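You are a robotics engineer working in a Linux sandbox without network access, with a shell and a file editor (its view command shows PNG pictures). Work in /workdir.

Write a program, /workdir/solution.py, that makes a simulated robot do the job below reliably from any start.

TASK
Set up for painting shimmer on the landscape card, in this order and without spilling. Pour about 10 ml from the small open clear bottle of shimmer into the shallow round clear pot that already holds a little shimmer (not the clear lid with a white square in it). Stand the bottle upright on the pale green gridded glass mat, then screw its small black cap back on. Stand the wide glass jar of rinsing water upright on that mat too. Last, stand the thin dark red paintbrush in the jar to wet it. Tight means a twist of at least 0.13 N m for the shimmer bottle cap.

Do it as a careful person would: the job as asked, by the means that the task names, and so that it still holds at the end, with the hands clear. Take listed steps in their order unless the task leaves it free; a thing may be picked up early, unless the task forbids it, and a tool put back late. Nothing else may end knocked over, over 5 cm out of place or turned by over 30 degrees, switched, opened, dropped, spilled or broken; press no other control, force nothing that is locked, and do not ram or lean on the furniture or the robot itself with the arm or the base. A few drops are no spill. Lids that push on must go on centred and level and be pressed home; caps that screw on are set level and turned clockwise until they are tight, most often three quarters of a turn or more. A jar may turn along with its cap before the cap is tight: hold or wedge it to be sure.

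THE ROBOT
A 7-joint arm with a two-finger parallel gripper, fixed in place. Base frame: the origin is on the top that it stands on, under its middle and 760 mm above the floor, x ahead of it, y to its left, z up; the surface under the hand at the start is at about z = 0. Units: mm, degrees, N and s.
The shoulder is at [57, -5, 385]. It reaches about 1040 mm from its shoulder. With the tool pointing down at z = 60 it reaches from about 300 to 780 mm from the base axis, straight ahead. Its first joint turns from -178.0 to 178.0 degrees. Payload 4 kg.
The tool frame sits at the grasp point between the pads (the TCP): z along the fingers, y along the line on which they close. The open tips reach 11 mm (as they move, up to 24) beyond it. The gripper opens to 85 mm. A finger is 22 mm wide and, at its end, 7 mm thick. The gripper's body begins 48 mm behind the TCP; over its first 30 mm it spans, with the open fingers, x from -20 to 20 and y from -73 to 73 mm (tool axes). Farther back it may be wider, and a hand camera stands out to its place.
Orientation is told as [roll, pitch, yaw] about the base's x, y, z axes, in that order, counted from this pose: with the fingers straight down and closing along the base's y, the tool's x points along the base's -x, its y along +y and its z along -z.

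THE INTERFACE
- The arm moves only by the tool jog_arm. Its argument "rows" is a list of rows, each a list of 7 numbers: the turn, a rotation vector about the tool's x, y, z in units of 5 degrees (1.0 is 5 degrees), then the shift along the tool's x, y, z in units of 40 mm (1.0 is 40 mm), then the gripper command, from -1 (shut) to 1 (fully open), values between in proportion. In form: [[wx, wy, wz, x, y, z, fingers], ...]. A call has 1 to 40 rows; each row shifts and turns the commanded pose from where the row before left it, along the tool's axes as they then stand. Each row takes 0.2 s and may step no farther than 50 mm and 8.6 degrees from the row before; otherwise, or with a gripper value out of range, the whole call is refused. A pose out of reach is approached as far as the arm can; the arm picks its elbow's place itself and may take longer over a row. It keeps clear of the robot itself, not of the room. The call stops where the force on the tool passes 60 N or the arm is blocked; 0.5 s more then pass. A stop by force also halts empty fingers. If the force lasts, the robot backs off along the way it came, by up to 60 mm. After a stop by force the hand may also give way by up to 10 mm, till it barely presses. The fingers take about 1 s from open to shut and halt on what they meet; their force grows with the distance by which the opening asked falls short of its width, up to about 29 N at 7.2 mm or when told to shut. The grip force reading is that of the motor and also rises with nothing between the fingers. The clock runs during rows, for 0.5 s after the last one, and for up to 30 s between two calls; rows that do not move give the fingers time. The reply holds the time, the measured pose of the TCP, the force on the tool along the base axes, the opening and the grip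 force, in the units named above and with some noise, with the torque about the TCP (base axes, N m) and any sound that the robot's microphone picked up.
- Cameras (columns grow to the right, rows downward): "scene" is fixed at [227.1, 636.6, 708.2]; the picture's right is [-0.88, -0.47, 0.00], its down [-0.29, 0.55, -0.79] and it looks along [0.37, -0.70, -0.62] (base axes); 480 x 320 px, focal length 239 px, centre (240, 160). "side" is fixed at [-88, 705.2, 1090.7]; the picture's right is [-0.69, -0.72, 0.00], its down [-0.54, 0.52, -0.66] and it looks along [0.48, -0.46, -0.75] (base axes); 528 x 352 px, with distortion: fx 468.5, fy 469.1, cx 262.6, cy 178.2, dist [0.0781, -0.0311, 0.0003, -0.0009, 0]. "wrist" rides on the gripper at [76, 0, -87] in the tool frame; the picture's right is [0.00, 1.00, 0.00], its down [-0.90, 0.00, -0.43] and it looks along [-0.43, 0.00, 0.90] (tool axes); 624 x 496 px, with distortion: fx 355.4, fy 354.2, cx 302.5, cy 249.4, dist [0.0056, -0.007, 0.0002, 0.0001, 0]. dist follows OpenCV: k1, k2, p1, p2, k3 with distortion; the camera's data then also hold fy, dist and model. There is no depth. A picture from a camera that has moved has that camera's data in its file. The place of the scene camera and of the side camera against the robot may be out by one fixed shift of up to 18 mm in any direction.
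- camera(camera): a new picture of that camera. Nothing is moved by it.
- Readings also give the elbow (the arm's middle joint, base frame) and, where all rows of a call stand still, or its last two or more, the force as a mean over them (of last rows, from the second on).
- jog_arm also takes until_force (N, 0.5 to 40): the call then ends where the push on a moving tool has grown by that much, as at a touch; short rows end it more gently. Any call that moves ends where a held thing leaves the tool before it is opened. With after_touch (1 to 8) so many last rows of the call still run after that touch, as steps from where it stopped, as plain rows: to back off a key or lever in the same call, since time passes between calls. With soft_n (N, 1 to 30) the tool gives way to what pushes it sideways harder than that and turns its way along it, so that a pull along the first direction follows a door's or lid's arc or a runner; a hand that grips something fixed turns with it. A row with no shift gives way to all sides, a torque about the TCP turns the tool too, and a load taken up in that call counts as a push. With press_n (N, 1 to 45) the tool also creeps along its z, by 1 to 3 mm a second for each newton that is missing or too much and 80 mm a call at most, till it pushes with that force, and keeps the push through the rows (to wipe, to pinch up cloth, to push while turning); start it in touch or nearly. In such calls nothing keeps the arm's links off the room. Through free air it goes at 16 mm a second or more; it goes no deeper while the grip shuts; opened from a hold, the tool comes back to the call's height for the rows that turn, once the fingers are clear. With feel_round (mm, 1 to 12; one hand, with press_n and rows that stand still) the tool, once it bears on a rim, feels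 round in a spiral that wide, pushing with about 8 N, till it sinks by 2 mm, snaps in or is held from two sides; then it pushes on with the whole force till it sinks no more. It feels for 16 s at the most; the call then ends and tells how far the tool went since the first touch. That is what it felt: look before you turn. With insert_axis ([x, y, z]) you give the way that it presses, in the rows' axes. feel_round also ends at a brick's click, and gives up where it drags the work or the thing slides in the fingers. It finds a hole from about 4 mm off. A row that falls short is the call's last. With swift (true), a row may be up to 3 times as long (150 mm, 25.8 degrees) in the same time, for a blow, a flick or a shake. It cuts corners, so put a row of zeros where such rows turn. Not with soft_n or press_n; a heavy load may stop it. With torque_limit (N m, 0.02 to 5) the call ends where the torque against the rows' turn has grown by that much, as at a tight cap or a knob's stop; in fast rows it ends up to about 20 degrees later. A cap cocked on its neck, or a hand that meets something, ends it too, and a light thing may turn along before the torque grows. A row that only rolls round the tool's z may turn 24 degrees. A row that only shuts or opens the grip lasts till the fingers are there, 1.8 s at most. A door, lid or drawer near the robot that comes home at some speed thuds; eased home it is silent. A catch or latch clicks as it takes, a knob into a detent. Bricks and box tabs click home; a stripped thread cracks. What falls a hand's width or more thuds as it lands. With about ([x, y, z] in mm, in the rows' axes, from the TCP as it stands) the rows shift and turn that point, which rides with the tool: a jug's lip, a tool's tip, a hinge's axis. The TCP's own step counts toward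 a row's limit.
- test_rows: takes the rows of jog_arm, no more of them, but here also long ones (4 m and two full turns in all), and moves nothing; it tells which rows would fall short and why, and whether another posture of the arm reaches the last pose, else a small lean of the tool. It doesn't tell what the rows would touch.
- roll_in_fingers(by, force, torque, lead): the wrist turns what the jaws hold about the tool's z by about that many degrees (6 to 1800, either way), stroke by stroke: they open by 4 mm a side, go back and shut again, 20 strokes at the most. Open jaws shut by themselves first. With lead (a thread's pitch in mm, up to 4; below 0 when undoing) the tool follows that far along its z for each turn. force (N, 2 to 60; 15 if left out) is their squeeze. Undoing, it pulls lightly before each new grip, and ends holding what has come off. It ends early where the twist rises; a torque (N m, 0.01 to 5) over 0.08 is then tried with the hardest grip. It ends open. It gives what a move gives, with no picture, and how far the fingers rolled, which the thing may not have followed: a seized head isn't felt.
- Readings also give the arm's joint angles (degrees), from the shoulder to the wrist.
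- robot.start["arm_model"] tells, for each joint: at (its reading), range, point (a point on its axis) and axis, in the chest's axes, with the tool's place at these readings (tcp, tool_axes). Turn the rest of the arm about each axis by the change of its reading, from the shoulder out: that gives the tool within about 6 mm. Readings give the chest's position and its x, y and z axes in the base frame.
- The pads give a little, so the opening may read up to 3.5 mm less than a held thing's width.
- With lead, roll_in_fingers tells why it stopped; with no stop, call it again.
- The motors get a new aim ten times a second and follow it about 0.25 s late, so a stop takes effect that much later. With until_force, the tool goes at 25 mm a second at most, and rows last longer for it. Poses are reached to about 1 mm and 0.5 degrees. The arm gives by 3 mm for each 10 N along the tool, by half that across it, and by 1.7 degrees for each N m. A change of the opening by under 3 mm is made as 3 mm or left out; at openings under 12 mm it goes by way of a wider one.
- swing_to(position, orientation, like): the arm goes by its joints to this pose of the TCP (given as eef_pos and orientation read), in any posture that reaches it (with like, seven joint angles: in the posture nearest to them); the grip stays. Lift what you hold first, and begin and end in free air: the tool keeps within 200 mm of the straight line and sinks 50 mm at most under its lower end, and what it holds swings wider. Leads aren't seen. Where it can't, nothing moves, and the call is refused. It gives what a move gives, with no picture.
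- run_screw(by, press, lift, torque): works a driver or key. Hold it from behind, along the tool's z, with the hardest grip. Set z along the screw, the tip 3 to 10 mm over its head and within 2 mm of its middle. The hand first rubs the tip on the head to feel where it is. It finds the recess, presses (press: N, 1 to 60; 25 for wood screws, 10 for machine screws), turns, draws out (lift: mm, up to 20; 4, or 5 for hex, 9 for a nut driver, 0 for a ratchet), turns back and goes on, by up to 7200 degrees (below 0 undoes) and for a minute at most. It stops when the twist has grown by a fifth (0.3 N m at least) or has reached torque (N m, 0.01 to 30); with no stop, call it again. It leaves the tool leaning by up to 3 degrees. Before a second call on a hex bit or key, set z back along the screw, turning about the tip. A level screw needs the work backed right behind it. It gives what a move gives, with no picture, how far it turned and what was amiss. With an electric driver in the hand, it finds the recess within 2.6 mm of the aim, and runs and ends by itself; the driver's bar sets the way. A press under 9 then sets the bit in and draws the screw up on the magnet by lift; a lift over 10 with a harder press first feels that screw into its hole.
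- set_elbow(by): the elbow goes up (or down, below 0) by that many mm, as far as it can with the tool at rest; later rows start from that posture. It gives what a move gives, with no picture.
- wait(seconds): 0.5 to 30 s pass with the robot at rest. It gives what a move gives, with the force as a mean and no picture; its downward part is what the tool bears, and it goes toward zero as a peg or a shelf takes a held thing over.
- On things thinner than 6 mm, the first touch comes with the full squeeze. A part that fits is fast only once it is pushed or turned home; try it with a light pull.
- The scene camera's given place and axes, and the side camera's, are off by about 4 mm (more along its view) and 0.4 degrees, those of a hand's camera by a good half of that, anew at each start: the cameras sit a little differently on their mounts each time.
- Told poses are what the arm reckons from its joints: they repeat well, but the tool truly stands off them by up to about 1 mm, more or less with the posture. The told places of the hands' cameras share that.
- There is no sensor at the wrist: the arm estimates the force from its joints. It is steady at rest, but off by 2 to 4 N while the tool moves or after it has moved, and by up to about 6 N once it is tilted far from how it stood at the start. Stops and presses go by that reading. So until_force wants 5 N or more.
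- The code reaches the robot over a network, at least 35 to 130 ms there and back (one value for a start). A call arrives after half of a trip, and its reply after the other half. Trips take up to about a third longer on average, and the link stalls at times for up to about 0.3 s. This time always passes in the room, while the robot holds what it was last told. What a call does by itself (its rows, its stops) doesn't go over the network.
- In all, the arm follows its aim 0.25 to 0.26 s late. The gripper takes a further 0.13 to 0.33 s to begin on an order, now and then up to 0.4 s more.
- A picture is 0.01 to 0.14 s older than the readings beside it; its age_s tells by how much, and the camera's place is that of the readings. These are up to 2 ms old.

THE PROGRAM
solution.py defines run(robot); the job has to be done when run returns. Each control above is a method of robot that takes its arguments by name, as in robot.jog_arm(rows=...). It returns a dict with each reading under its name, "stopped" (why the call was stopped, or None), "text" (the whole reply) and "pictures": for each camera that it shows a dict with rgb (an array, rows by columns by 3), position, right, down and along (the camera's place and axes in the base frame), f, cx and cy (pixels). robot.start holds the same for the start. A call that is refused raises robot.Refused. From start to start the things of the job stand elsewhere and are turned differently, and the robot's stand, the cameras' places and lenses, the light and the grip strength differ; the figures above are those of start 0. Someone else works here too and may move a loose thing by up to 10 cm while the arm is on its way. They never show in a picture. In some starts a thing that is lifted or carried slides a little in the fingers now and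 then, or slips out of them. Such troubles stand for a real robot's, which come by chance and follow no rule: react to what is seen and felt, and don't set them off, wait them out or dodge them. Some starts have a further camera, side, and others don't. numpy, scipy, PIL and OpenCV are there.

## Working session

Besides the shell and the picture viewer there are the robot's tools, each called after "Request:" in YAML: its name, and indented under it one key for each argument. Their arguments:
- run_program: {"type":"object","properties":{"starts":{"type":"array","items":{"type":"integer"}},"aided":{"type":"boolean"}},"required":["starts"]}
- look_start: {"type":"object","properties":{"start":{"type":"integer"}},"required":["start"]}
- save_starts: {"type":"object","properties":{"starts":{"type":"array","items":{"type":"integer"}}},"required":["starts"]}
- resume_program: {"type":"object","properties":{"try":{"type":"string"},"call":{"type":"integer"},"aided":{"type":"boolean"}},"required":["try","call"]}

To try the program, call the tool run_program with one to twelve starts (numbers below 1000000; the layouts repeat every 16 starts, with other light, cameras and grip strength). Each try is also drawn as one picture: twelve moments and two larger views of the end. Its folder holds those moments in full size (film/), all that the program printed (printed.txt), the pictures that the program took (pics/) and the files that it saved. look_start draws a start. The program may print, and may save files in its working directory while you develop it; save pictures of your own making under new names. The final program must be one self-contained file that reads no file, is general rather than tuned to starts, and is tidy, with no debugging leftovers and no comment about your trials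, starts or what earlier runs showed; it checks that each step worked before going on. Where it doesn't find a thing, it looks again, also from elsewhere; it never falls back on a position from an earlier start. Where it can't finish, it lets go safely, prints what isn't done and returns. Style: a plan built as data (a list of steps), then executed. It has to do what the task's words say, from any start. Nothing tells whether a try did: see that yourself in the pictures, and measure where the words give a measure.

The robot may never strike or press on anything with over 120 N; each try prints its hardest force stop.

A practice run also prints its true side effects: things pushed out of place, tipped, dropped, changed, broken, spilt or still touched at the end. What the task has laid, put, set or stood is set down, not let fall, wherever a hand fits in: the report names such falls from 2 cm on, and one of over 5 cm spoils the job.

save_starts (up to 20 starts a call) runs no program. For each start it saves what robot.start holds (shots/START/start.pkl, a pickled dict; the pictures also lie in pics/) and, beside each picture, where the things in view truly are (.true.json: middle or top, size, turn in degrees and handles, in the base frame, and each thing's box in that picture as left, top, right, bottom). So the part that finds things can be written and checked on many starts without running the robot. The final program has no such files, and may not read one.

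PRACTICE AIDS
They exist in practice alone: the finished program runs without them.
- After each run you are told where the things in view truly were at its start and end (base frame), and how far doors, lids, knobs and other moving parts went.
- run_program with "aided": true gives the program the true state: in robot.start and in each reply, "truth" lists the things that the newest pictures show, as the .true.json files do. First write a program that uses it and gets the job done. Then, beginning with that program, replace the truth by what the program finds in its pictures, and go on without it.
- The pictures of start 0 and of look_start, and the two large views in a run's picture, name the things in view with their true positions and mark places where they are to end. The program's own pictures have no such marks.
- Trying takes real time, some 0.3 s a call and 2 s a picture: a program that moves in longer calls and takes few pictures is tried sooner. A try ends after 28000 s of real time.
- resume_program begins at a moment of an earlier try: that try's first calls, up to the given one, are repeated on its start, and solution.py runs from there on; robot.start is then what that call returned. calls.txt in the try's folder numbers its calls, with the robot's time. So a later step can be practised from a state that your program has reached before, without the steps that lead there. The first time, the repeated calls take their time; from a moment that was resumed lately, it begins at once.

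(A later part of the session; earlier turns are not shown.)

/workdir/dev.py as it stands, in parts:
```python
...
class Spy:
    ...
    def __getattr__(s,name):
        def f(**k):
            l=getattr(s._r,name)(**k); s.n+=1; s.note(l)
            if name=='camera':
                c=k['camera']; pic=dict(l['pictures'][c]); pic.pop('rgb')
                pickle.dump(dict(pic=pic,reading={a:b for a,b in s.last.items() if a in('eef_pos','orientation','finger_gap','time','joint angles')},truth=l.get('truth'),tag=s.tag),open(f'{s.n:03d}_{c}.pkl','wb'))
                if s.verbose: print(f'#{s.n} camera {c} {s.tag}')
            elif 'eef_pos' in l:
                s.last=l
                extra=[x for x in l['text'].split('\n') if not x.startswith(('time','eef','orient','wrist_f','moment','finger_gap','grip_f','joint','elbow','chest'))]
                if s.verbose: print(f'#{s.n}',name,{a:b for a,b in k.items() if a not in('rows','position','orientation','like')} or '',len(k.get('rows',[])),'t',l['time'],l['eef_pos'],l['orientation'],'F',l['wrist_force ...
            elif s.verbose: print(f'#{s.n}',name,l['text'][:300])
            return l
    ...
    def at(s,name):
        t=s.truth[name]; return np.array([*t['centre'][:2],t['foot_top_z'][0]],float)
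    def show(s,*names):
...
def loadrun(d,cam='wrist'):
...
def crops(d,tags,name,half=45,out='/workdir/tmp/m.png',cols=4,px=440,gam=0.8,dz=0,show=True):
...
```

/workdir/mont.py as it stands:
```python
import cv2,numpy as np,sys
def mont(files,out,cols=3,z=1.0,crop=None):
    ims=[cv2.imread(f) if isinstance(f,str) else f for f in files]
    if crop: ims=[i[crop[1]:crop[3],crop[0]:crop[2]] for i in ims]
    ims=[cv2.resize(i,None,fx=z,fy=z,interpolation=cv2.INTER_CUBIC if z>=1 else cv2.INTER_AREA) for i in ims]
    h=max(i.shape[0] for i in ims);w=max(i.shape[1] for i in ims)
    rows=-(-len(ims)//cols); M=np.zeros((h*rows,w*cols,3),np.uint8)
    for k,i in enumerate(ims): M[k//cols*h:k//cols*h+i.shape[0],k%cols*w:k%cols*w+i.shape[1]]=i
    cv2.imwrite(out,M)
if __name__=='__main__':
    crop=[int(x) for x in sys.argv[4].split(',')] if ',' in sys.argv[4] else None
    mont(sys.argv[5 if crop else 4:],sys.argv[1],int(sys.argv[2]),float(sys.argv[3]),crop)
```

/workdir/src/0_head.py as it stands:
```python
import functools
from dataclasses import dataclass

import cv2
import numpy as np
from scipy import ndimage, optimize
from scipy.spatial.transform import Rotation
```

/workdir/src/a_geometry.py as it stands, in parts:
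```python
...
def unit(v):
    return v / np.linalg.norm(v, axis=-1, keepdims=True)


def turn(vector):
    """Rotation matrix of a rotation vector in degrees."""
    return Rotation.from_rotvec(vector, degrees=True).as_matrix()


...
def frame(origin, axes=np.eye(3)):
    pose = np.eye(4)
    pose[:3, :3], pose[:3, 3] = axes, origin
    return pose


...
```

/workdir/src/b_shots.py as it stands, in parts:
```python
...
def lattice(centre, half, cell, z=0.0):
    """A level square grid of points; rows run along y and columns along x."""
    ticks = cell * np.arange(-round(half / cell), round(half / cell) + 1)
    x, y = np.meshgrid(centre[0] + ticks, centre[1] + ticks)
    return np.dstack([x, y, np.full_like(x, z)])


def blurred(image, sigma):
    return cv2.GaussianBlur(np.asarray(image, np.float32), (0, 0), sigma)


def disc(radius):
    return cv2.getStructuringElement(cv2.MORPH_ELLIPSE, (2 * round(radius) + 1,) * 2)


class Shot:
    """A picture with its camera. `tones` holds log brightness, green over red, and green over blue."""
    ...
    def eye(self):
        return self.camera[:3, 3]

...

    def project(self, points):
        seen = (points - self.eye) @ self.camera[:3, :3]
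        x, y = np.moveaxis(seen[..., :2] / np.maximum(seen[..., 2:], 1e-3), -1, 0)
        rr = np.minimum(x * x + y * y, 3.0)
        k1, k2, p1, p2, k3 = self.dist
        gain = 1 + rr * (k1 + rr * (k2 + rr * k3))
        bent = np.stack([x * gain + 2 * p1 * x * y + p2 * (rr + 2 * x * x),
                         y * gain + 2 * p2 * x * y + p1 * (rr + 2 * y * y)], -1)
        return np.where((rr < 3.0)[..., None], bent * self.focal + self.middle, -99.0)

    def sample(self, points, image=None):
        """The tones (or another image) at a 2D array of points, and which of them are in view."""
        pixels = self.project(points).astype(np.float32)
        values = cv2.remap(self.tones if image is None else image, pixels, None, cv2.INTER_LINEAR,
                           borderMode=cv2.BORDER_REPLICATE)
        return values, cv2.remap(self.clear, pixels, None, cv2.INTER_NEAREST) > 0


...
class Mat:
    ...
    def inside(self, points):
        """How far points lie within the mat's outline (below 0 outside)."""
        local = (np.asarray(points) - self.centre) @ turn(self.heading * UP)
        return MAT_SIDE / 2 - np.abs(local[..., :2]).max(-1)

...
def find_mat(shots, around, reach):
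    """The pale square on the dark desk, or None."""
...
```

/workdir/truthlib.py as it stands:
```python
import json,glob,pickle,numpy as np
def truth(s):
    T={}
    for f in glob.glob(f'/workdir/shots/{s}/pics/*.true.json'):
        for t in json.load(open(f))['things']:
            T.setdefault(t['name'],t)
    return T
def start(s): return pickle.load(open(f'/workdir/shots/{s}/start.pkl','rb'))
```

View /workdir/tmp/m.png

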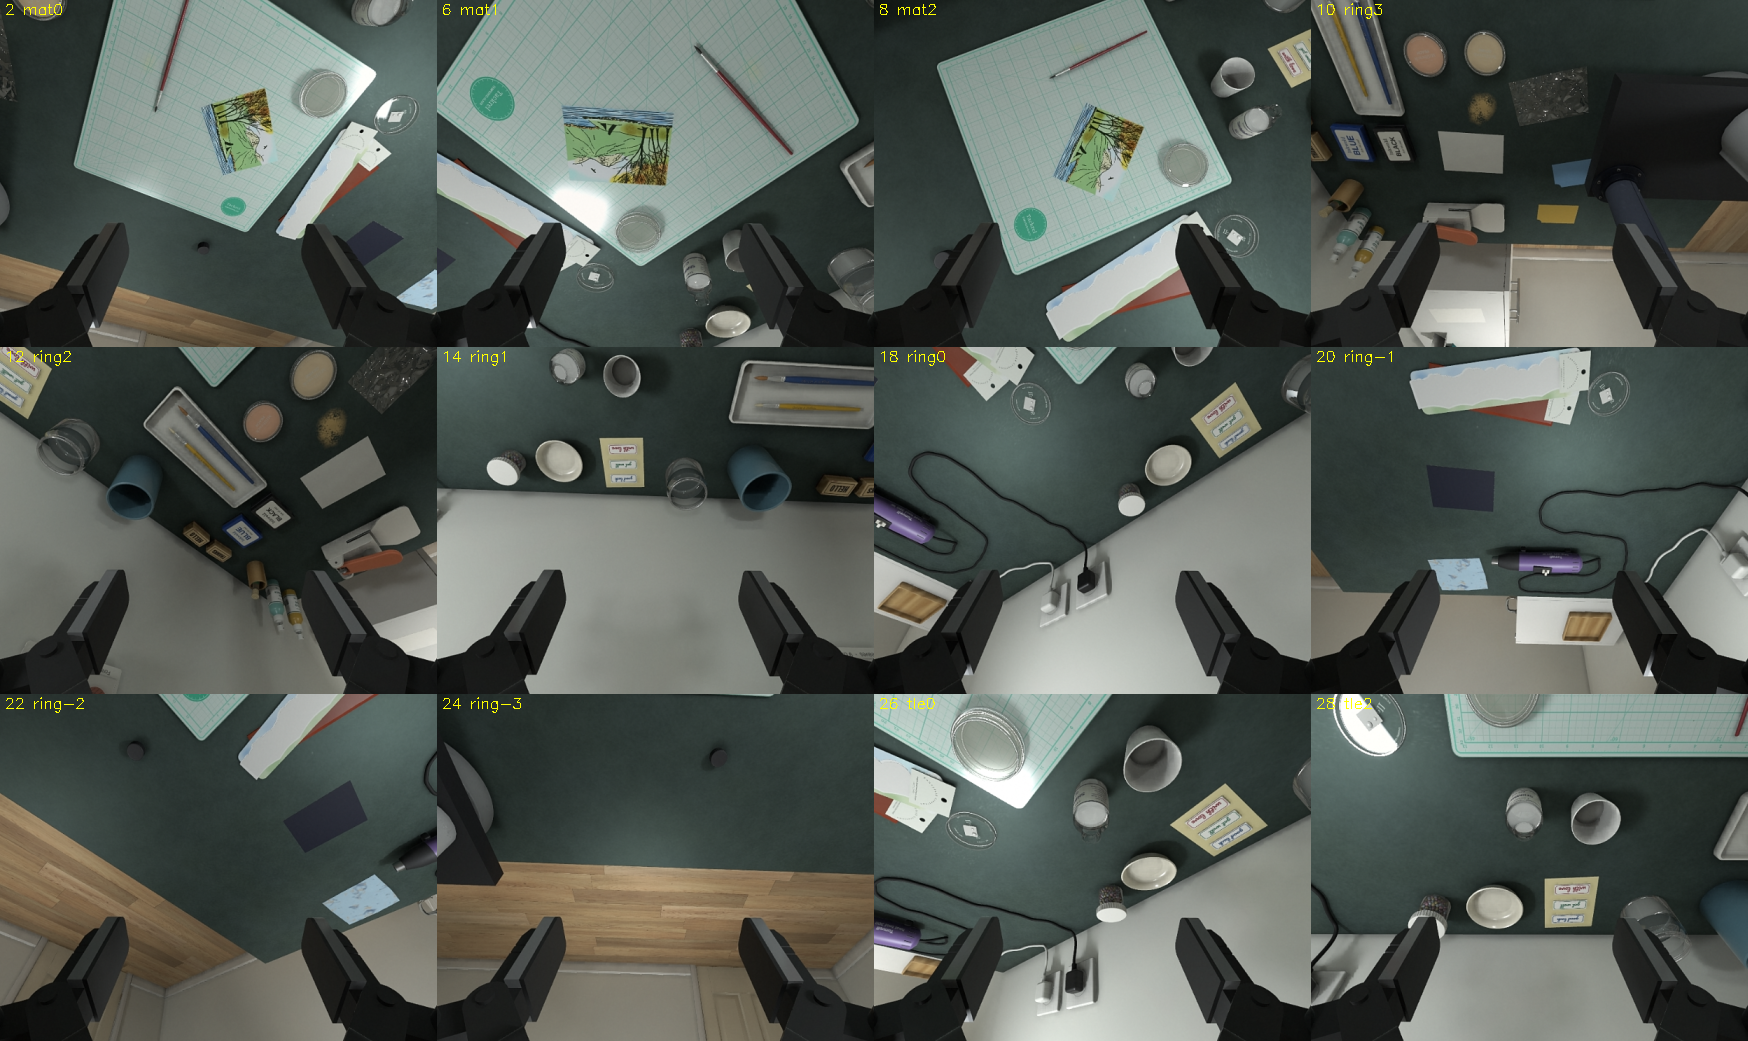

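```bash
cd /workdir; cat > t_cal.py <<'E'
from dev import *
import itertools
def shots_of(d,tags=None):
    L=[x for x in loadrun(d) if tags is None or x['tag'].startswith(tags)]
    return [Shot(x['pic'],x['pose'],x['reading']['finger_gap']) for x in L],L
def rays(shot,pix):
    K=np.array([[shot.focal[0],0,shot.middle[0]],[0,shot.focal[1],shot.middle[1]],[0,0,1]])
    xy=cv2.undistortPoints(pix[:,None].astype(float),K,shot.dist)[:,0]
    return unit(np.column_stack([xy,np.ones(len(xy))]))
def calibrate(shots,verbose=True):
    sift=cv2.SIFT_create(1200,contrastThreshold=0.02,enable_precise_upscale=True)
    feats=[]
    for s in shots:
        k,d=sift.detectAndCompute(cv2.cvtColor(s.rgb,cv2.COLOR_RGB2GRAY),s.clear)
        feats.append((rays(s,np.array([p.pt for p in k])),d))
    A,B,RA,RB=[],[],[],[]
    for i,j in itertools.combinations(range(len(shots)),2):
        if np.linalg.norm(shots[i].eye-shots[j].eye)<60: continue
        for m,n in cv2.BFMatcher().knnMatch(feats[i][1],feats[j][1],k=2):
            if m.distance<0.7*n.distance:
                A.append(i);B.append(j);RA.append(feats[i][0][m.queryIdx]);RB.append(feats[j][0][m.trainIdx])
    A,B,RA,RB=map(np.array,(A,B,RA,RB))
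    told=np.array([s.told for s in shots])
    def geo(p):
        cams=told@frame(p[:3],turn(p[3:]))
        a=np.einsum('nij,nj->ni',cams[A,:3,:3],RA); b=np.einsum('nij,nj->ni',cams[B,:3,:3],RB)
        base=cams[B,:3,3]-cams[A,:3,3]; n=np.cross(a,b); nn=np.linalg.norm(n,axis=1)
        miss=(base*n).sum(1)/nn
        t=(np.cross(base,b)*n).sum(1)/nn**2
        return miss,cams[A,:3,3]+t[:,None]*a
    m,P=geo(np.zeros(6)); ok=(np.abs(m)<15)&(P[:,2]>-20)&(P[:,2]<100)
    def res(p): return np.concatenate([geo(p)[0][ok]/1.0,p[:3]/2.5,p[3:]/0.25])
    r=optimize.least_squares(res,np.zeros(6),loss='soft_l1',f_scale=1)
    m2,P2=geo(r.x)
    if verbose:
        print(len(A),ok.sum(),'before',np.median(np.abs(m[ok])).round(2),'after',np.median(np.abs(m2[ok])).round(2),r.x.round(2),'sd',np.sqrt(np.diag(np.linalg.inv(r.jac.T@r.jac))).round(2))
        print(' z hist',np.histogram(P2[ok,2],np.arange(-4,14))[0],np.median(P[ok,2]),np.median(P2[ok,2]))
    return frame(r.x[:3],turn(r.x[3:]))
if __name__=='__main__':
  for d in ('runs/008_start0','runs/008_start3'):
    for tags in (('mat',),('mat','ring'),None):
        S,L=shots_of(d,tags); t=time.time(); calibrate(S); print(time.time()-t)
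  print(L[0]['pic'].keys(),L[0]['pic']['position'],L[0]['pic']['right'])
E
python t_cal.py
```

```text
359 322 before 1.23 after 0.27 [ 1.04  1.29 -0.43  0.14 -0.51  0.21] sd [0.89 1.06 1.81 0.14 0.17 0.31]
 z hist [  0   0   0   0   1   2  16  71 167  49   7   3   2   0   0   0   0] 3.3633847900903504 4.356473145105298
0.2318556308746338
1284 624 before 1.44 after 0.34 [-0.54 -0.75 -0.85 -0.21 -0.26  0.06] sd [0.22 0.28 0.2  0.04 0.03 0.01]
 z hist [  1   6   6  14  36  28  40 102 201  53  15   7   2   2   4   3   2] 3.328537068997889 4.332131477213835
0.7094390392303467
2517 816 before 1.49 after 0.4 [-0.43 -0.7  -0.88 -0.21 -0.28  0.06] sd [0.19 0.24 0.17 0.03 0.03 0.01]
 z hist [  7  10  12  26  56  54  56 108 206  66  17   8   6   2  10   5   4] 3.337945741876638 4.269879792971324
0.942162036895752
269 251 before 2.89 after 0.24 [-1.36 -1.54  0.62  0.3  -0.09  0.07] sd [0.9  1.22 1.93 0.16 0.16 0.23]
 z hist [  0   0   0   2   2   2   2  25  79 113  14   1   1   1   2   0   2] 7.074520052184766 5.077776055856248
0.16608214378356934
917 403 before 2.97 after 0.36 [-1.18 -3.79  1.48 -0.01 -0.08 -0.28] sd [0.38 0.5  0.48 0.08 0.06 0.03]
 z hist [  6   1   6  12  18  14  17  38 120  71  15   0   4   5   0   2   5] 7.037160787054006 4.804983356527828
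0.6214165687561035
2052 713 before 2.99 after 0.41 [-0.62 -3.39  1.51  0.04 -0.16 -0.28] sd [0.24 0.31 0.23 0.05 0.04 0.02]
 z hist [  9  12   9  37  56  71  78  47 130  92  23   2   4   8   1   5   7] 7.1672937798308 4.24602593866814
0.8752834796905518
dict_keys(['position', 'right', 'down', 'along', 'f', 'cx', 'cy', 'fy', 'dist', 'model', 'age_s', 'rgb']) [323.4 470.6 380.4] [8.918e-01 4.525e-01 7.000e-04]
```

```bash
cd /workdir; cat > t_col.py <<'E'
from dev import *
from truthlib import *
from mont import mont
ims=[]
for s in [0,1,2,3,4,5,6,7,8,9,10,11,12,13,14,15,32,33]:
    st=start(s); a=frame(st['eef_pos'],Rotation.from_euler('xyz',st['orientation'],degrees=True).as_matrix()@FINGERS_DOWN)
    sh=Shot(st['pictures']['wrist'],a,85)
    t=blurred(sh.tones,2)
    v=cv2.applyColorMap(np.clip((t[...,1]+0.1)/0.4*255,0,255).astype(np.uint8),cv2.COLORMAP_TURBO)
    im=np.hstack([sh.rgb[...,::-1],v]); im=cv2.resize(im,None,fx=.48,fy=.48,interpolation=cv2.INTER_AREA); cv2.putText(im,str(s),(4,14),0,.5,(0,255,255)); ims.append(im)
mont(ims,'tmp/m.png',3)
E
python t_col.py
```

```text
(no output)
```

View /workdir/tmp/m.png

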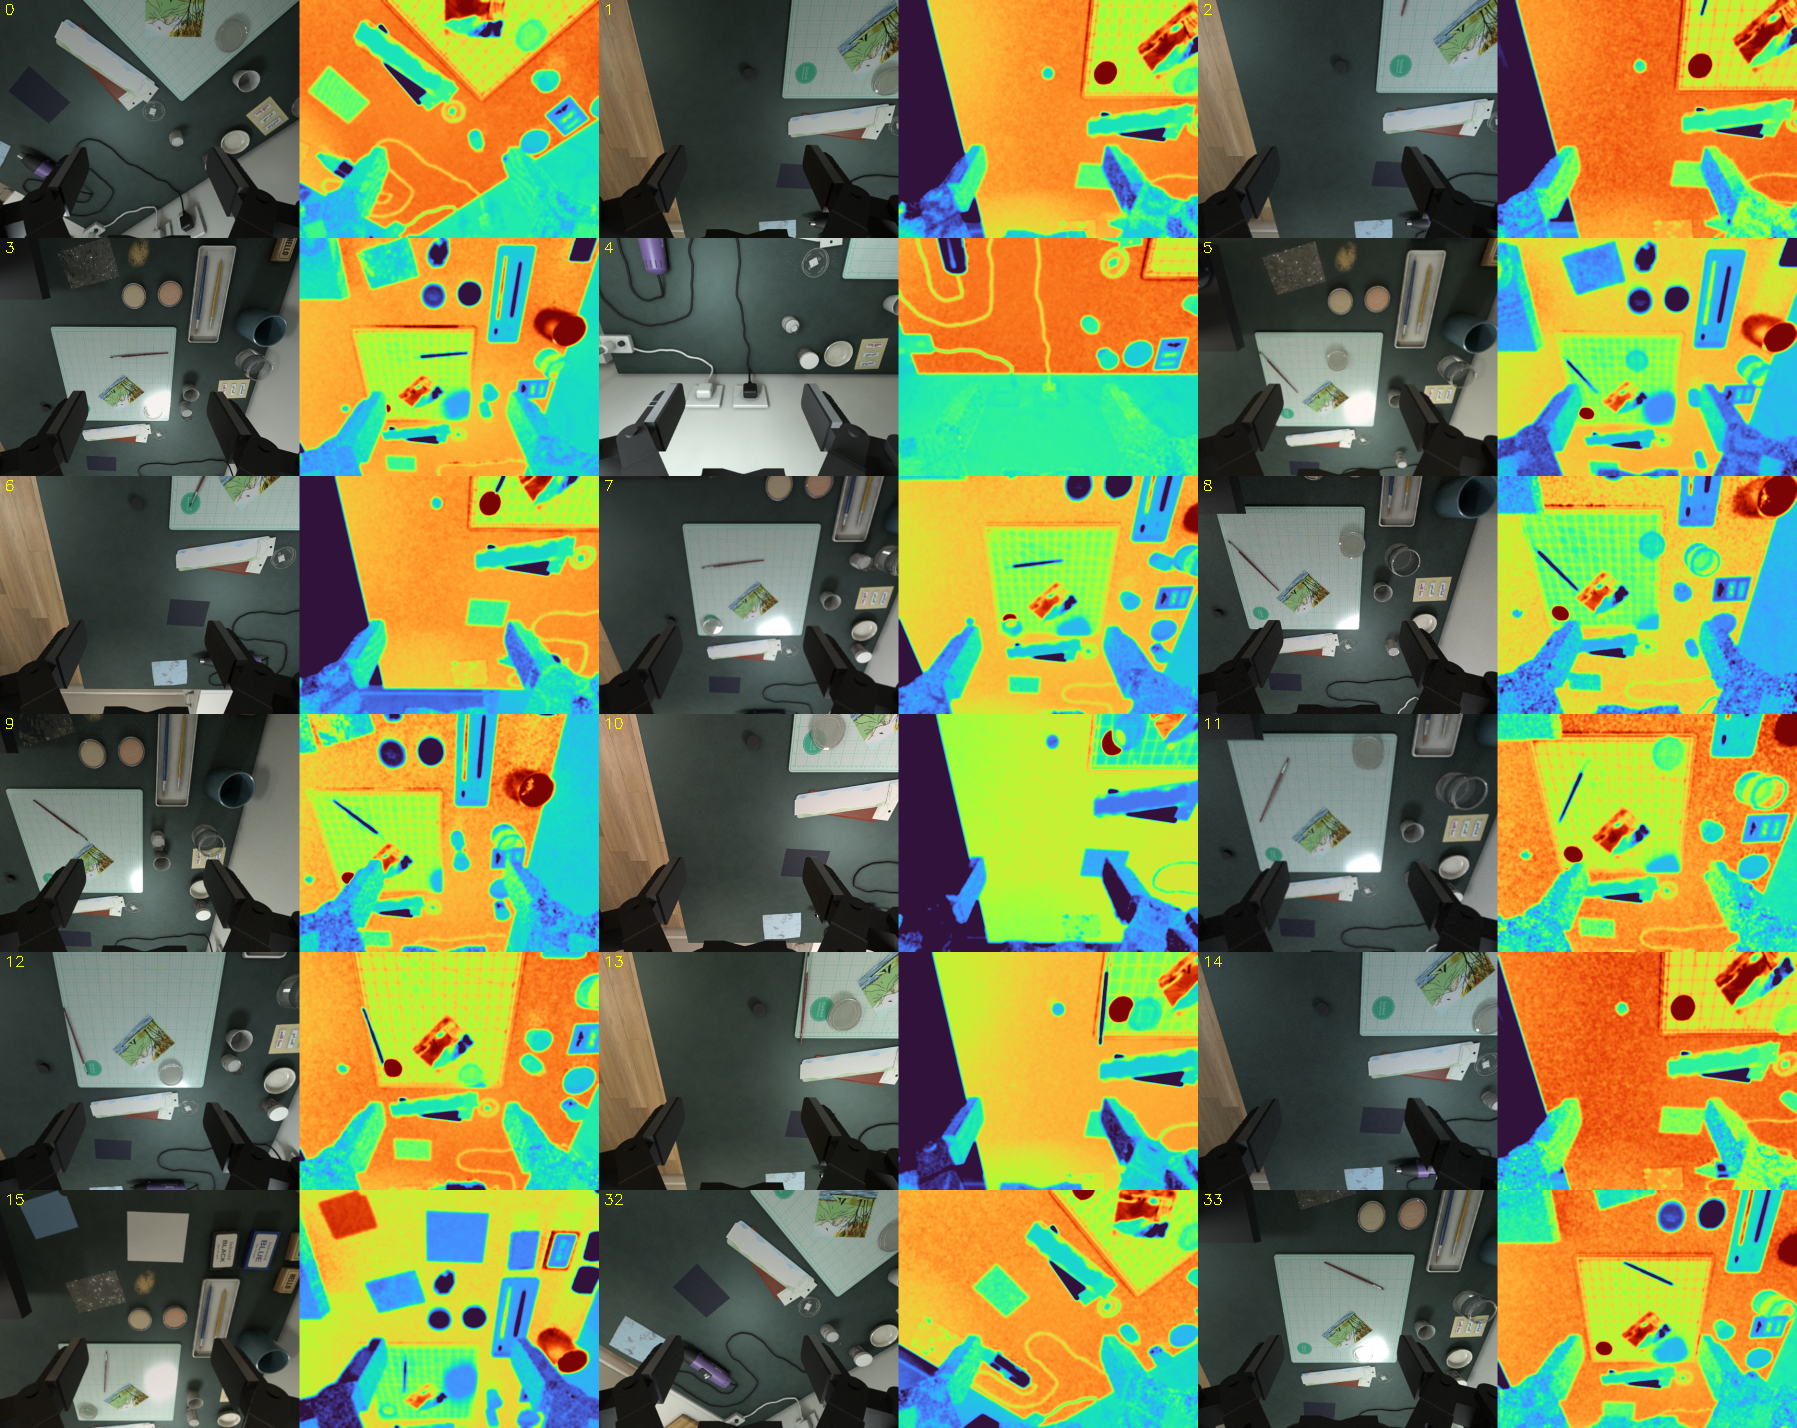

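```bash
cd /workdir; python -c "
from dev import *
L=loadrun('runs/006_start17'); print([x['tag'] for x in L])
crops(L,['c0','c1','c2','c3','c4','d0','d1','f0','f1','g0','g1','g2','g3','g4'],'shimmer bottle',half=42,cols=5,px=360,gam=0.9)
"
```

```text
['c0', 'c1', 'c2', 'c3', 'c4', 'd0', 'd1', 'e62a', 'e62b', 'e62c', 'e66a', 'e66b', 'e66c', 'e68a', 'e68b', 'e68c', 'e70a', 'e70b', 'e70c', 'e72a', 'e72b', 'e72c', 'e74a', 'e74b', 'e74c', 'e76a', 'e76b', 'e76c', 'f0', 'f1', 'g0', 'g1', 'g2', 'g3', 'g4']
```

View /workdir/tmp/m.png

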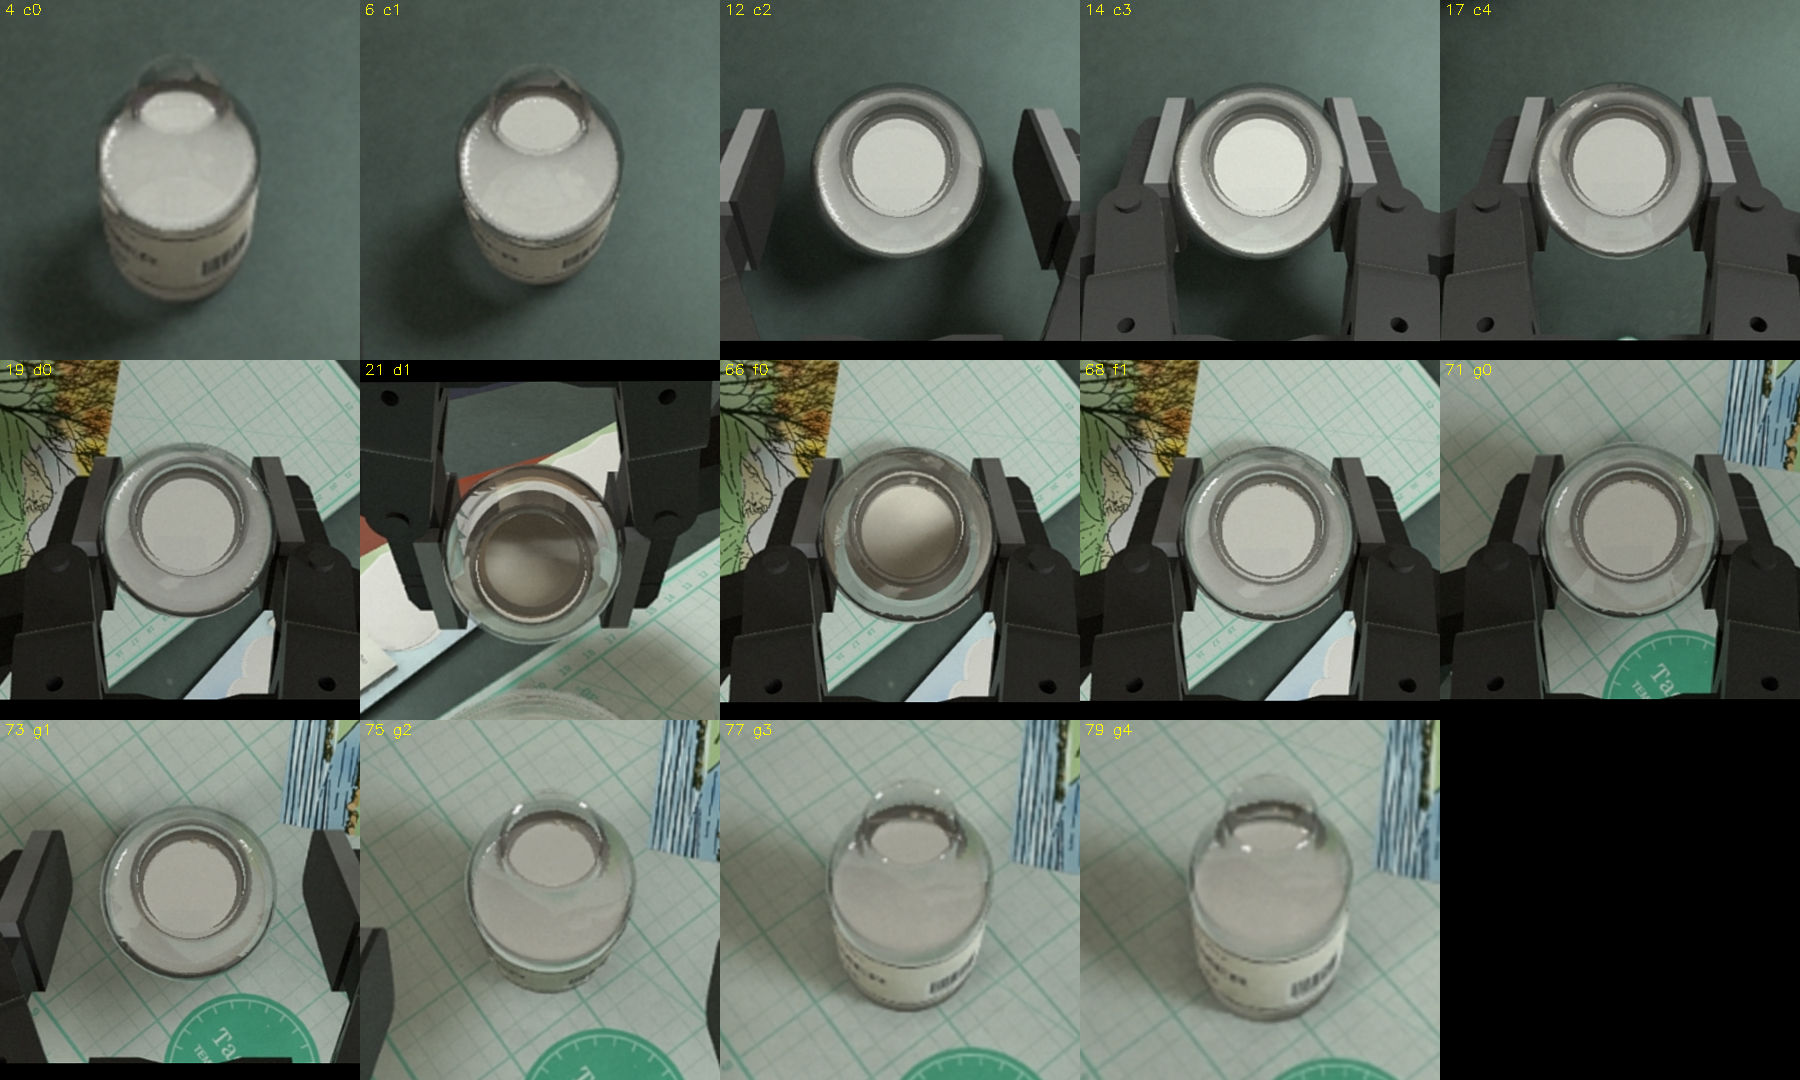

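```bash
cd /workdir; cat >> src/b_shots.py <<'E'


def camera_mount(shots):
    """The correction to the wrist camera's told place that makes the sight lines to matched features meet."""
    sift = cv2.SIFT_create(1200, contrastThreshold=0.02, enable_precise_upscale=True)
    sights, looks = [], []
    for shot in shots:
        features, look = sift.detectAndCompute(cv2.cvtColor(shot.rgb, cv2.COLOR_RGB2GRAY), shot.clear)
        sights.append([shot.sight(feature.pt) for feature in features])
        looks.append(look)
    matches = [(i, j, sights[i][best.queryIdx], sights[j][best.trainIdx])
               for i, j in itertools.combinations([k for k, seen in enumerate(sights) if len(seen) > 1], 2)
               if np.linalg.norm(shots[i].eye - shots[j].eye) > 60
               for best, second in cv2.BFMatcher().knnMatch(looks[i], looks[j], k=2)
               if best.distance < 0.7 * second.distance]
    if len(matches) < 30:
        return np.eye(4)
    first, second, first_sight, second_sight = map(np.array, zip(*matches))
    told = np.array([shot.told for shot in shots])

    def crossings(fix):
        cameras = told @ frame(fix[:3], turn(fix[3:]))
        a = np.einsum("nij,nj->ni", cameras[first, :3, :3], first_sight)
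        b = np.einsum("nij,nj->ni", cameras[second, :3, :3], second_sight)
        base, normal = cameras[second, :3, 3] - cameras[first, :3, 3], np.cross(a, b)
        depth = (np.cross(base, b) * normal).sum(1) / (normal * normal).sum(1)
        return (base * unit(normal)).sum(1), cameras[first, 2, 3] + depth * a[:, 2]

    miss, height = crossings(np.zeros(6))
    sound = (np.abs(miss) < 15) & (height > -20) & (height < 100)
    fix = optimize.least_squares(lambda fix: np.r_[crossings(fix)[0][sound], fix[:3] / 2.5, fix[3:] / 0.25],
                                 np.zeros(6), loss="soft_l1").x
    return frame(fix[:3], turn(fix[3:]))
E
python - <<'E'
import re
p='/workdir/src/b_shots.py'; s=open(p).read()
s=s.replace('''    def project(self, points):''','''    def sight(self, pixel):
        """The line of sight through a pixel, in the camera's axes."""
        bent = (np.asarray(pixel) - self.middle) / self.focal
        return unit(np.r_[cv2.undistortPoints(bent.reshape(1, 1, 2), np.eye(3), self.dist).ravel(), 1.0])

    def project(self, points):''')
open(p,'w').write(s)
p='/workdir/src/0_head.py'; s=open(p).read()
s=s.replace('import functools\n','import functools\nimport itertools\n'); open(p,'w').write(s)
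E
cat > src/c_desk.py <<'E'
# ---------------------------------------------------------------- the desk and what stands on it

CELL = 4.0
TALLEST = 112.0


class Desk:
    """The heights of what stands on the desk, and the desk's outline, beyond which there may be a wall."""

    def __init__(self, shots, mat):
        self.mat = mat
        self.grid = lattice(mat.centre, 680, CELL)
        self.inside = mat.inside(self.grid)
        views = [shot.sample(self.grid, blurred(shot.tones, 1.5)) for shot in shots]
        self.mat_tone = np.median(np.concatenate([tones[seen & (self.inside > 15)] for tones, seen in views]), 0)
        self.desk_tone = np.median(np.concatenate([tones[seen & (np.abs(self.inside + 80) < 60)] for tones, seen in views]), 0)
        bare = [cv2.morphologyEx((self.looks_bare(tones) & seen).astype(np.uint8), cv2.MORPH_OPEN, disc(1))
                for tones, seen in views]
        self.bare = np.any(bare, 0)
        parts, _ = ndimage.label(cv2.morphologyEx(self.bare.astype(np.uint8), cv2.MORPH_OPEN, disc(2)) | (self.inside > -20))
        top = np.zeros_like(bare[0])
        cv2.fillConvexPoly(top, cv2.convexHull(np.argwhere(parts == parts[self.inside > 0][0])[:, ::-1].astype(np.int32)), 1)
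        self.depth = CELL * (ndimage.distance_transform_edt(np.pad(top, 1))[1:-1, 1:-1] - ndimage.distance_transform_edt(top == 0))
        self.heights = self.carve(shots, bare, [seen for _, seen in views]) * top

    def looks_bare(self, tones):
        """Which cells of the grid have the colour of the desk or the mat."""
        from_desk, from_mat = tones - self.desk_tone, tones - self.mat_tone
        desk = (np.abs(from_desk[..., 1]) < 0.06) & (np.abs(from_desk[..., 2]) < 0.07) & (from_mat[..., 0] < -0.3)
        mat = (from_mat[..., 1] > -0.04) & (from_mat[..., 2] > -0.06)
        return np.where(self.inside > -12, mat, desk)

    def carve(self, shots, bare, seen):
        """Heights of the space that no picture sees through and that hides bare ground in some picture."""
        covered = cv2.dilate((~self.bare & (self.depth > 0)).astype(np.uint8), disc(1))
        kinds = [np.where(clear, 1, 2 * cv2.erode((view & (clear == 0) & (covered == 0)).astype(np.uint8), disc(1))).astype(np.uint8)
                 for clear, view in zip(bare, seen)]
        heights, standing = np.zeros(self.bare.shape), ~self.bare
        for z in np.arange(CELL, TALLEST + 1, CELL):
            behind = []
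            for shot, kind in zip(shots, kinds):
                scale, (x, y) = shot.eye[2] / (shot.eye[2] - z), self.cell(shot.eye)
                stretch = np.array([[scale, 0, x * (1 - scale)], [0, scale, y * (1 - scale)]])
                behind.append(cv2.warpAffine(kind, stretch, kind.shape, flags=cv2.INTER_NEAREST | cv2.WARP_INVERSE_MAP))
            behind = np.array(behind)
            standing &= ~(behind == 1).any(0)
            heights[standing & (behind == 2).any(0)] = z
        return heights

    def cell(self, points):
        return (np.asarray(points)[..., :2] - self.grid[0, 0, :2]) / CELL
E
cat > t_desk.py <<'E'
from dev import *
from truthlib import *
from mont import mont
def shots_of(d,tags=None):
    L=[x for x in loadrun(d) if tags is None or x['tag'].startswith(tags)]
    return [Shot(x['pic'],x['pose'],x['reading']['finger_gap']) for x in L],L
def show(D,T={},z=2):
    im=cv2.applyColorMap((D.heights/TALLEST*255).astype(np.uint8),cv2.COLORMAP_TURBO)
    im[(D.heights==0)&D.bare]=(0,0,0); im[(D.heights==0)&~D.bare]=(70,70,70); im[D.depth<=0]=(150,150,150)
    im=cv2.resize(im,None,fx=z,fy=z,interpolation=cv2.INTER_NEAREST)
    for n,t in T.items():
        if 'size' in t and t['foot_top_z'][1]>20 and t['foot_top_z'][0]<10:
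            c=(D.cell(t['centre'])+.5)*z; cv2.circle(im,tuple(c.astype(int)),int(t['size'][0]/2/CELL*z),(255,255,255),1); cv2.putText(im,str(int(t['foot_top_z'][1])),tuple(c.astype(int)+10),0,.35,(255,255,255))
    return im[::-1].copy() if 0 else im
if __name__=='__main__':
  ims=[]
  for d in ('runs/008_start0','runs/008_start3'):
    S,L=shots_of(d,('mat','ring')); t=time.time(); M=camera_mount(S)
    for s in S: s.camera=s.told@M
    mat=find_mat(S,[400,200],600); print(mat,time.time()-t)
    D=Desk(S,mat); print(time.time()-t,D.mat_tone,D.desk_tone)
    T={}
    for x in L: T.update(x['T'])
    ims.append(show(D,T,3)[:,:900])
  mont(ims,'tmp/m.png',2)
E
python t_desk.py
```

```text
Mat(centre=array([370., 110.,   5.]), heading=np.float64(46.0)) 1.1142399311065674
1.3293514251708984 [4.8097057  0.11972038 0.05383815] [3.8828187  0.19193716 0.06462629]
Mat(centre=array([380., 340.,   5.]), heading=np.float64(0.0)) 0.9703555107116699
1.134336233139038 [5.06129    0.10213982 0.04013067] [4.116848   0.18039604 0.05555514]
```

View /workdir/tmp/m.png

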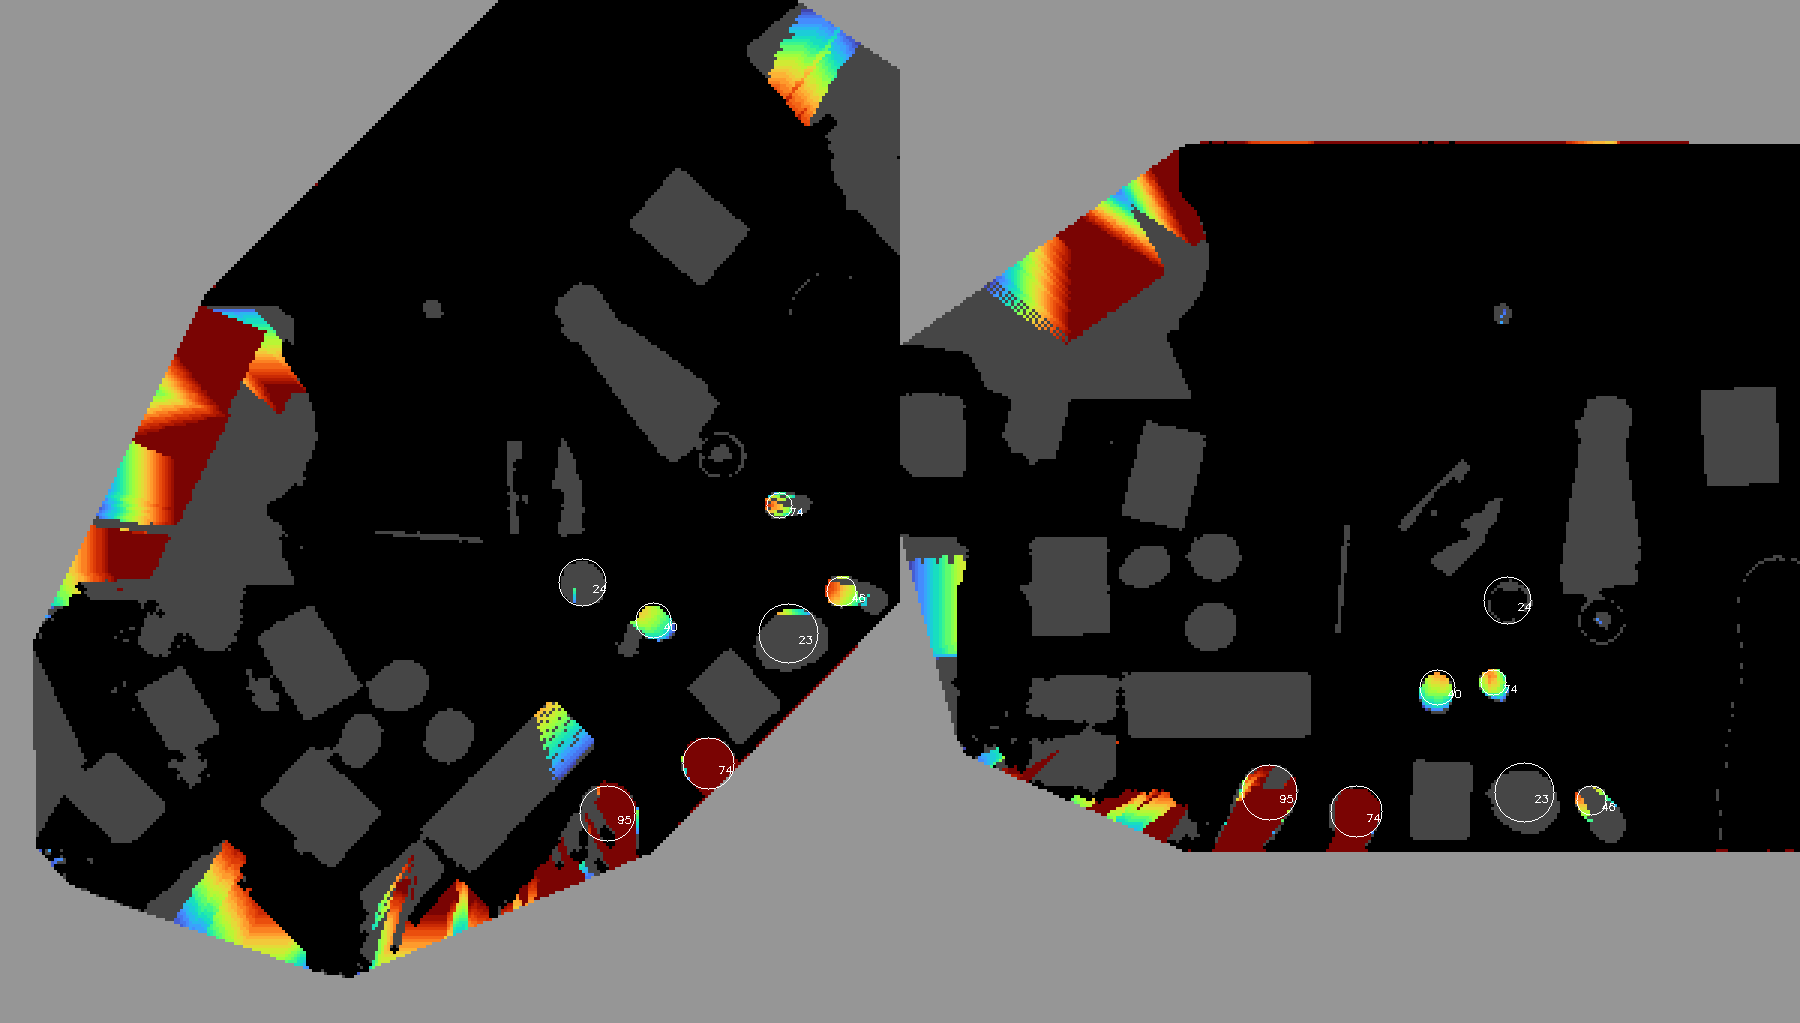

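```bash
cd /workdir; cat > t_lamp.py <<'E'
from dev import *
from truthlib import *
from mont import mont
ims=[]
for s in (0,1,3,4,7,33):
    st=start(s); T=truth(s); m=T['glass craft mat']
    sh=Shot(st['pictures']['scene']); R=turn(m['yaw']*UP)
    print(s,m['yaw'],((sh.eye-m['centre'])@R).round(), ((np.zeros(3)-m['centre'])@R).round(), list(st['pictures']))
    im=cv2.resize((255*(sh.rgb[...,::-1]/255.)**.7).astype(np.uint8),None,fx=1.3,fy=1.3,interpolation=cv2.INTER_CUBIC); ims.append(im)
mont(ims,'tmp/m.png',3)
# glare rays
P=[];Dn=[]
for d in ('runs/008_start0','runs/008_start3'):
  for x in loadrun(d):
    if 'glass craft mat' in x['T']: m=x['T']['glass craft mat']
    sh=Shot(x['pic']); g=lattice(m['centre'],175,2,5); v,ok=sh.sample(g,sh.rgb)
    k=(v.min(-1)>245)&ok
    if k.sum()>150:
        R=turn(m['yaw']*UP); p=g[k].mean(0); dd=unit(p-sh.eye)*[1,1,-1]; P.append((p-m['centre'])@R); Dn.append(dd@R); print(x['tag'],P[-1].round(),Dn[-1].round(2),k.sum())
for s in list(range(16))+list(range(32,52)):
    st=start(s); m=truth(s)['glass craft mat']
    for c,pic in st['pictures'].items():
        sh=Shot(pic); R=turn(m['yaw']*UP); g=(lattice([0,0],150,2,2)@R.T)+m['centre']; v,ok=sh.sample(g,sh.rgb); k=(v.min(-1)>245)&ok
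        if k.sum()>300:
            p=g[k].mean(0); dd=unit(p-sh.eye)*[1,1,-1]; P.append((p-m['centre'])@R); Dn.append(dd@R)
A=sum(np.eye(3)-np.outer(d,d) for d in Dn); b=sum((np.eye(3)-np.outer(d,d))@p for d,p in zip(Dn,P)); print(len(P),np.linalg.solve(A,b))
E
python t_lamp.py
```

```text
0 -45.0 [-473.  271.  705.] [-183. -340.   -3.] ['scene', 'wrist', 'side']
1 0.0 [   56. -1025.   552.] [-333. -390.   -3.] ['scene', 'wrist', 'side']
3 0.0 [ 16. 156. 698.] [-383. -340.   -3.] ['scene', 'wrist', 'side']
4 -90.0 [ -30. -229.  702.] [ 467. -290.   -3.] ['scene', 'wrist', 'side']
7 0.0 [    8. -1026.   706.] [-383. -390.   -3.] ['scene', 'wrist', 'side']
33 0.0 [   58. -1023.   554.] [-333. -390.   -3.] ['scene', 'wrist', 'side']
mat1 [158.  43.   2.] [0.57 0.25 0.79] 390
tle0 [159. 152.   2.] [0.58 0.1  0.81] 479
11 [192.53078734 120.66027623 116.80294033]
```

View /workdir/tmp/m.png

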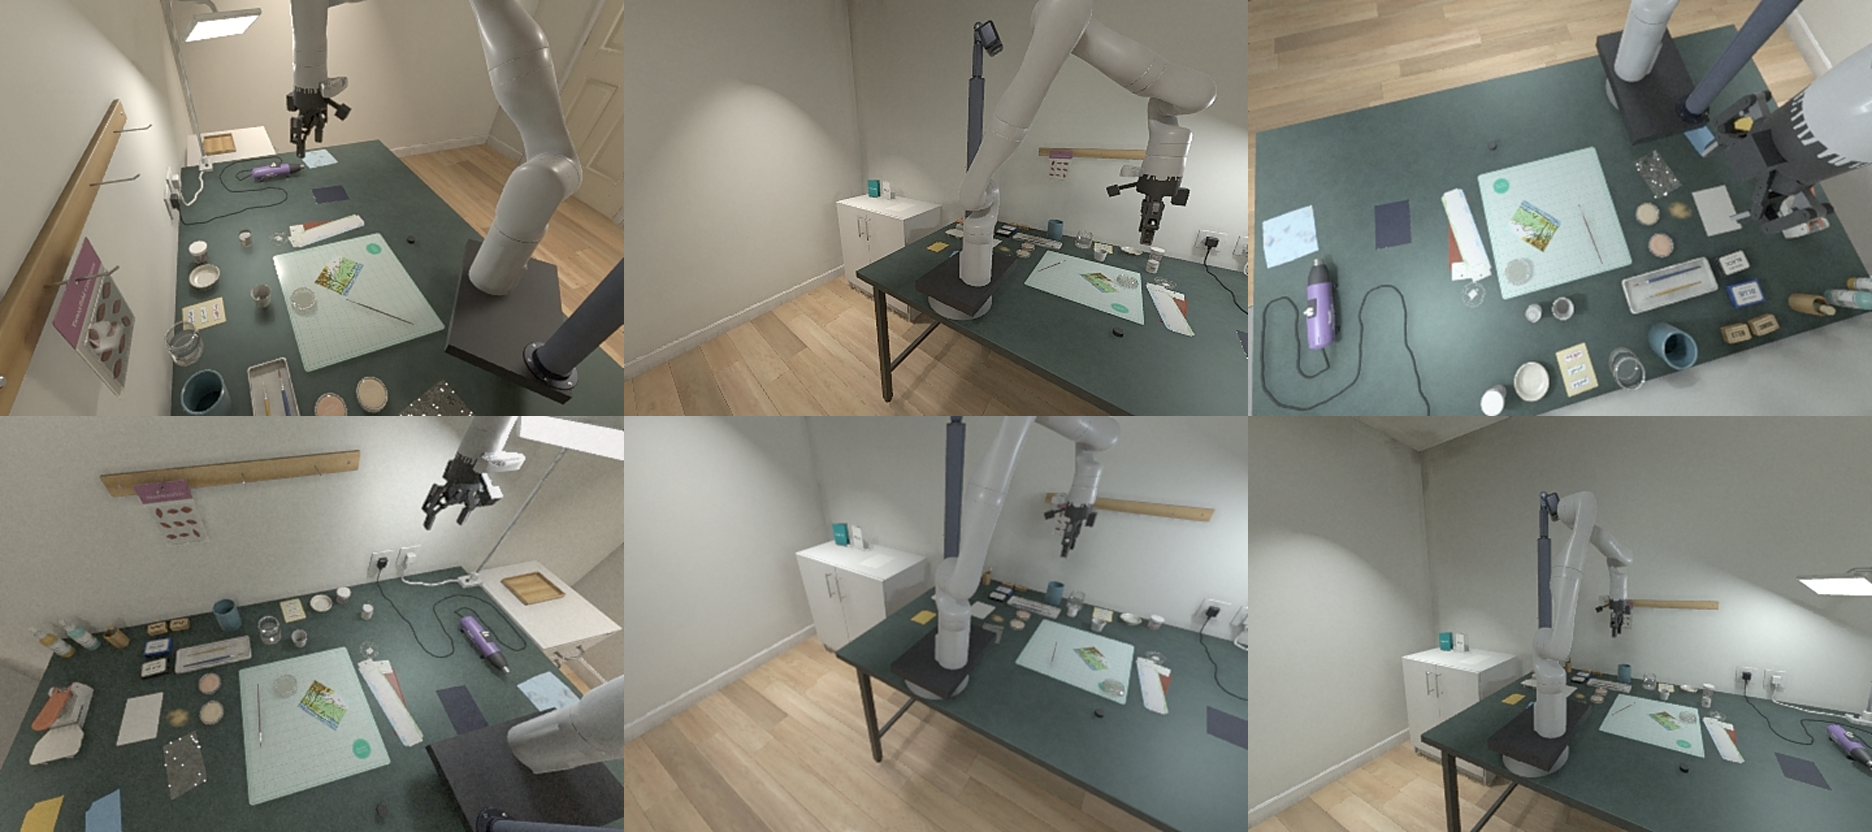

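```bash
cd /workdir; cat > t_plate.py <<'E'
from dev import *
from truthlib import *
from mont import mont
def ray(s,u,v,cam='scene'):
    sh=Shot(start(s)['pictures'][cam]); return sh.eye,sh.camera[:3,:3]@sh.sight([u,v])
def tri(*R):
    A=sum(np.eye(3)-np.outer(d,d) for p,d in R); b=sum((np.eye(3)-np.outer(d,d))@p for p,d in R); x=np.linalg.solve(A,b)
    return x.round(),[np.linalg.norm(np.cross(x-p,d)).round() for p,d in R]
k=1.3
print('front-left',tri(ray(0,447/k,345/k),ray(3,(1628-1248)/k,140/k),ray(4,427/k,(745-416)/k)))
print('front-right',tri(ray(0,468/k,240/k),ray(3,(1597-1248)/k,35/k),ray(4,555/k,(709-416)/k)))
print('mast foot',tri(ray(0,550/k,365/k),ray(3,(1692-1248)/k,108/k),ray(4,495/k,(825-416)/k)))
ims=[]
for s in (0,1,3,4,7,8,9,12,15):
    st=start(s); sh=Shot(st['pictures']['scene']); z=1.3
    im=cv2.resize((255*(sh.rgb[...,::-1]/255.)**.6).astype(np.uint8),None,fx=z,fy=z,interpolation=cv2.INTER_CUBIC)
    P=np.array([[x,y,90] for x,y in[(175,-90),(175,260),(-40,260),(-40,-90)]],float)
    cv2.polylines(im,[(sh.project(P)*z).astype(np.int32)],True,(0,255,255))
    cv2.polylines(im,[(sh.project(np.array([[40,200,90],[40,200,900.]]))*z).astype(np.int32)],True,(0,0,255))
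    cv2.putText(im,str(s),(4,14),0,.5,(0,255,255)); ims.append(im)
mont(ims,'tmp/m.png',3)
E
python t_plate.py
```

```text
front-left (array([120., 193.,  50.]), [np.float64(11.0), np.float64(7.0), np.float64(8.0)])
front-right (array([ 115., -144.,   84.]), [np.float64(17.0), np.float64(8.0), np.float64(12.0)])
mast foot (array([-44., 181., 117.]), [np.float64(5.0), np.float64(7.0), np.float64(9.0)])
```

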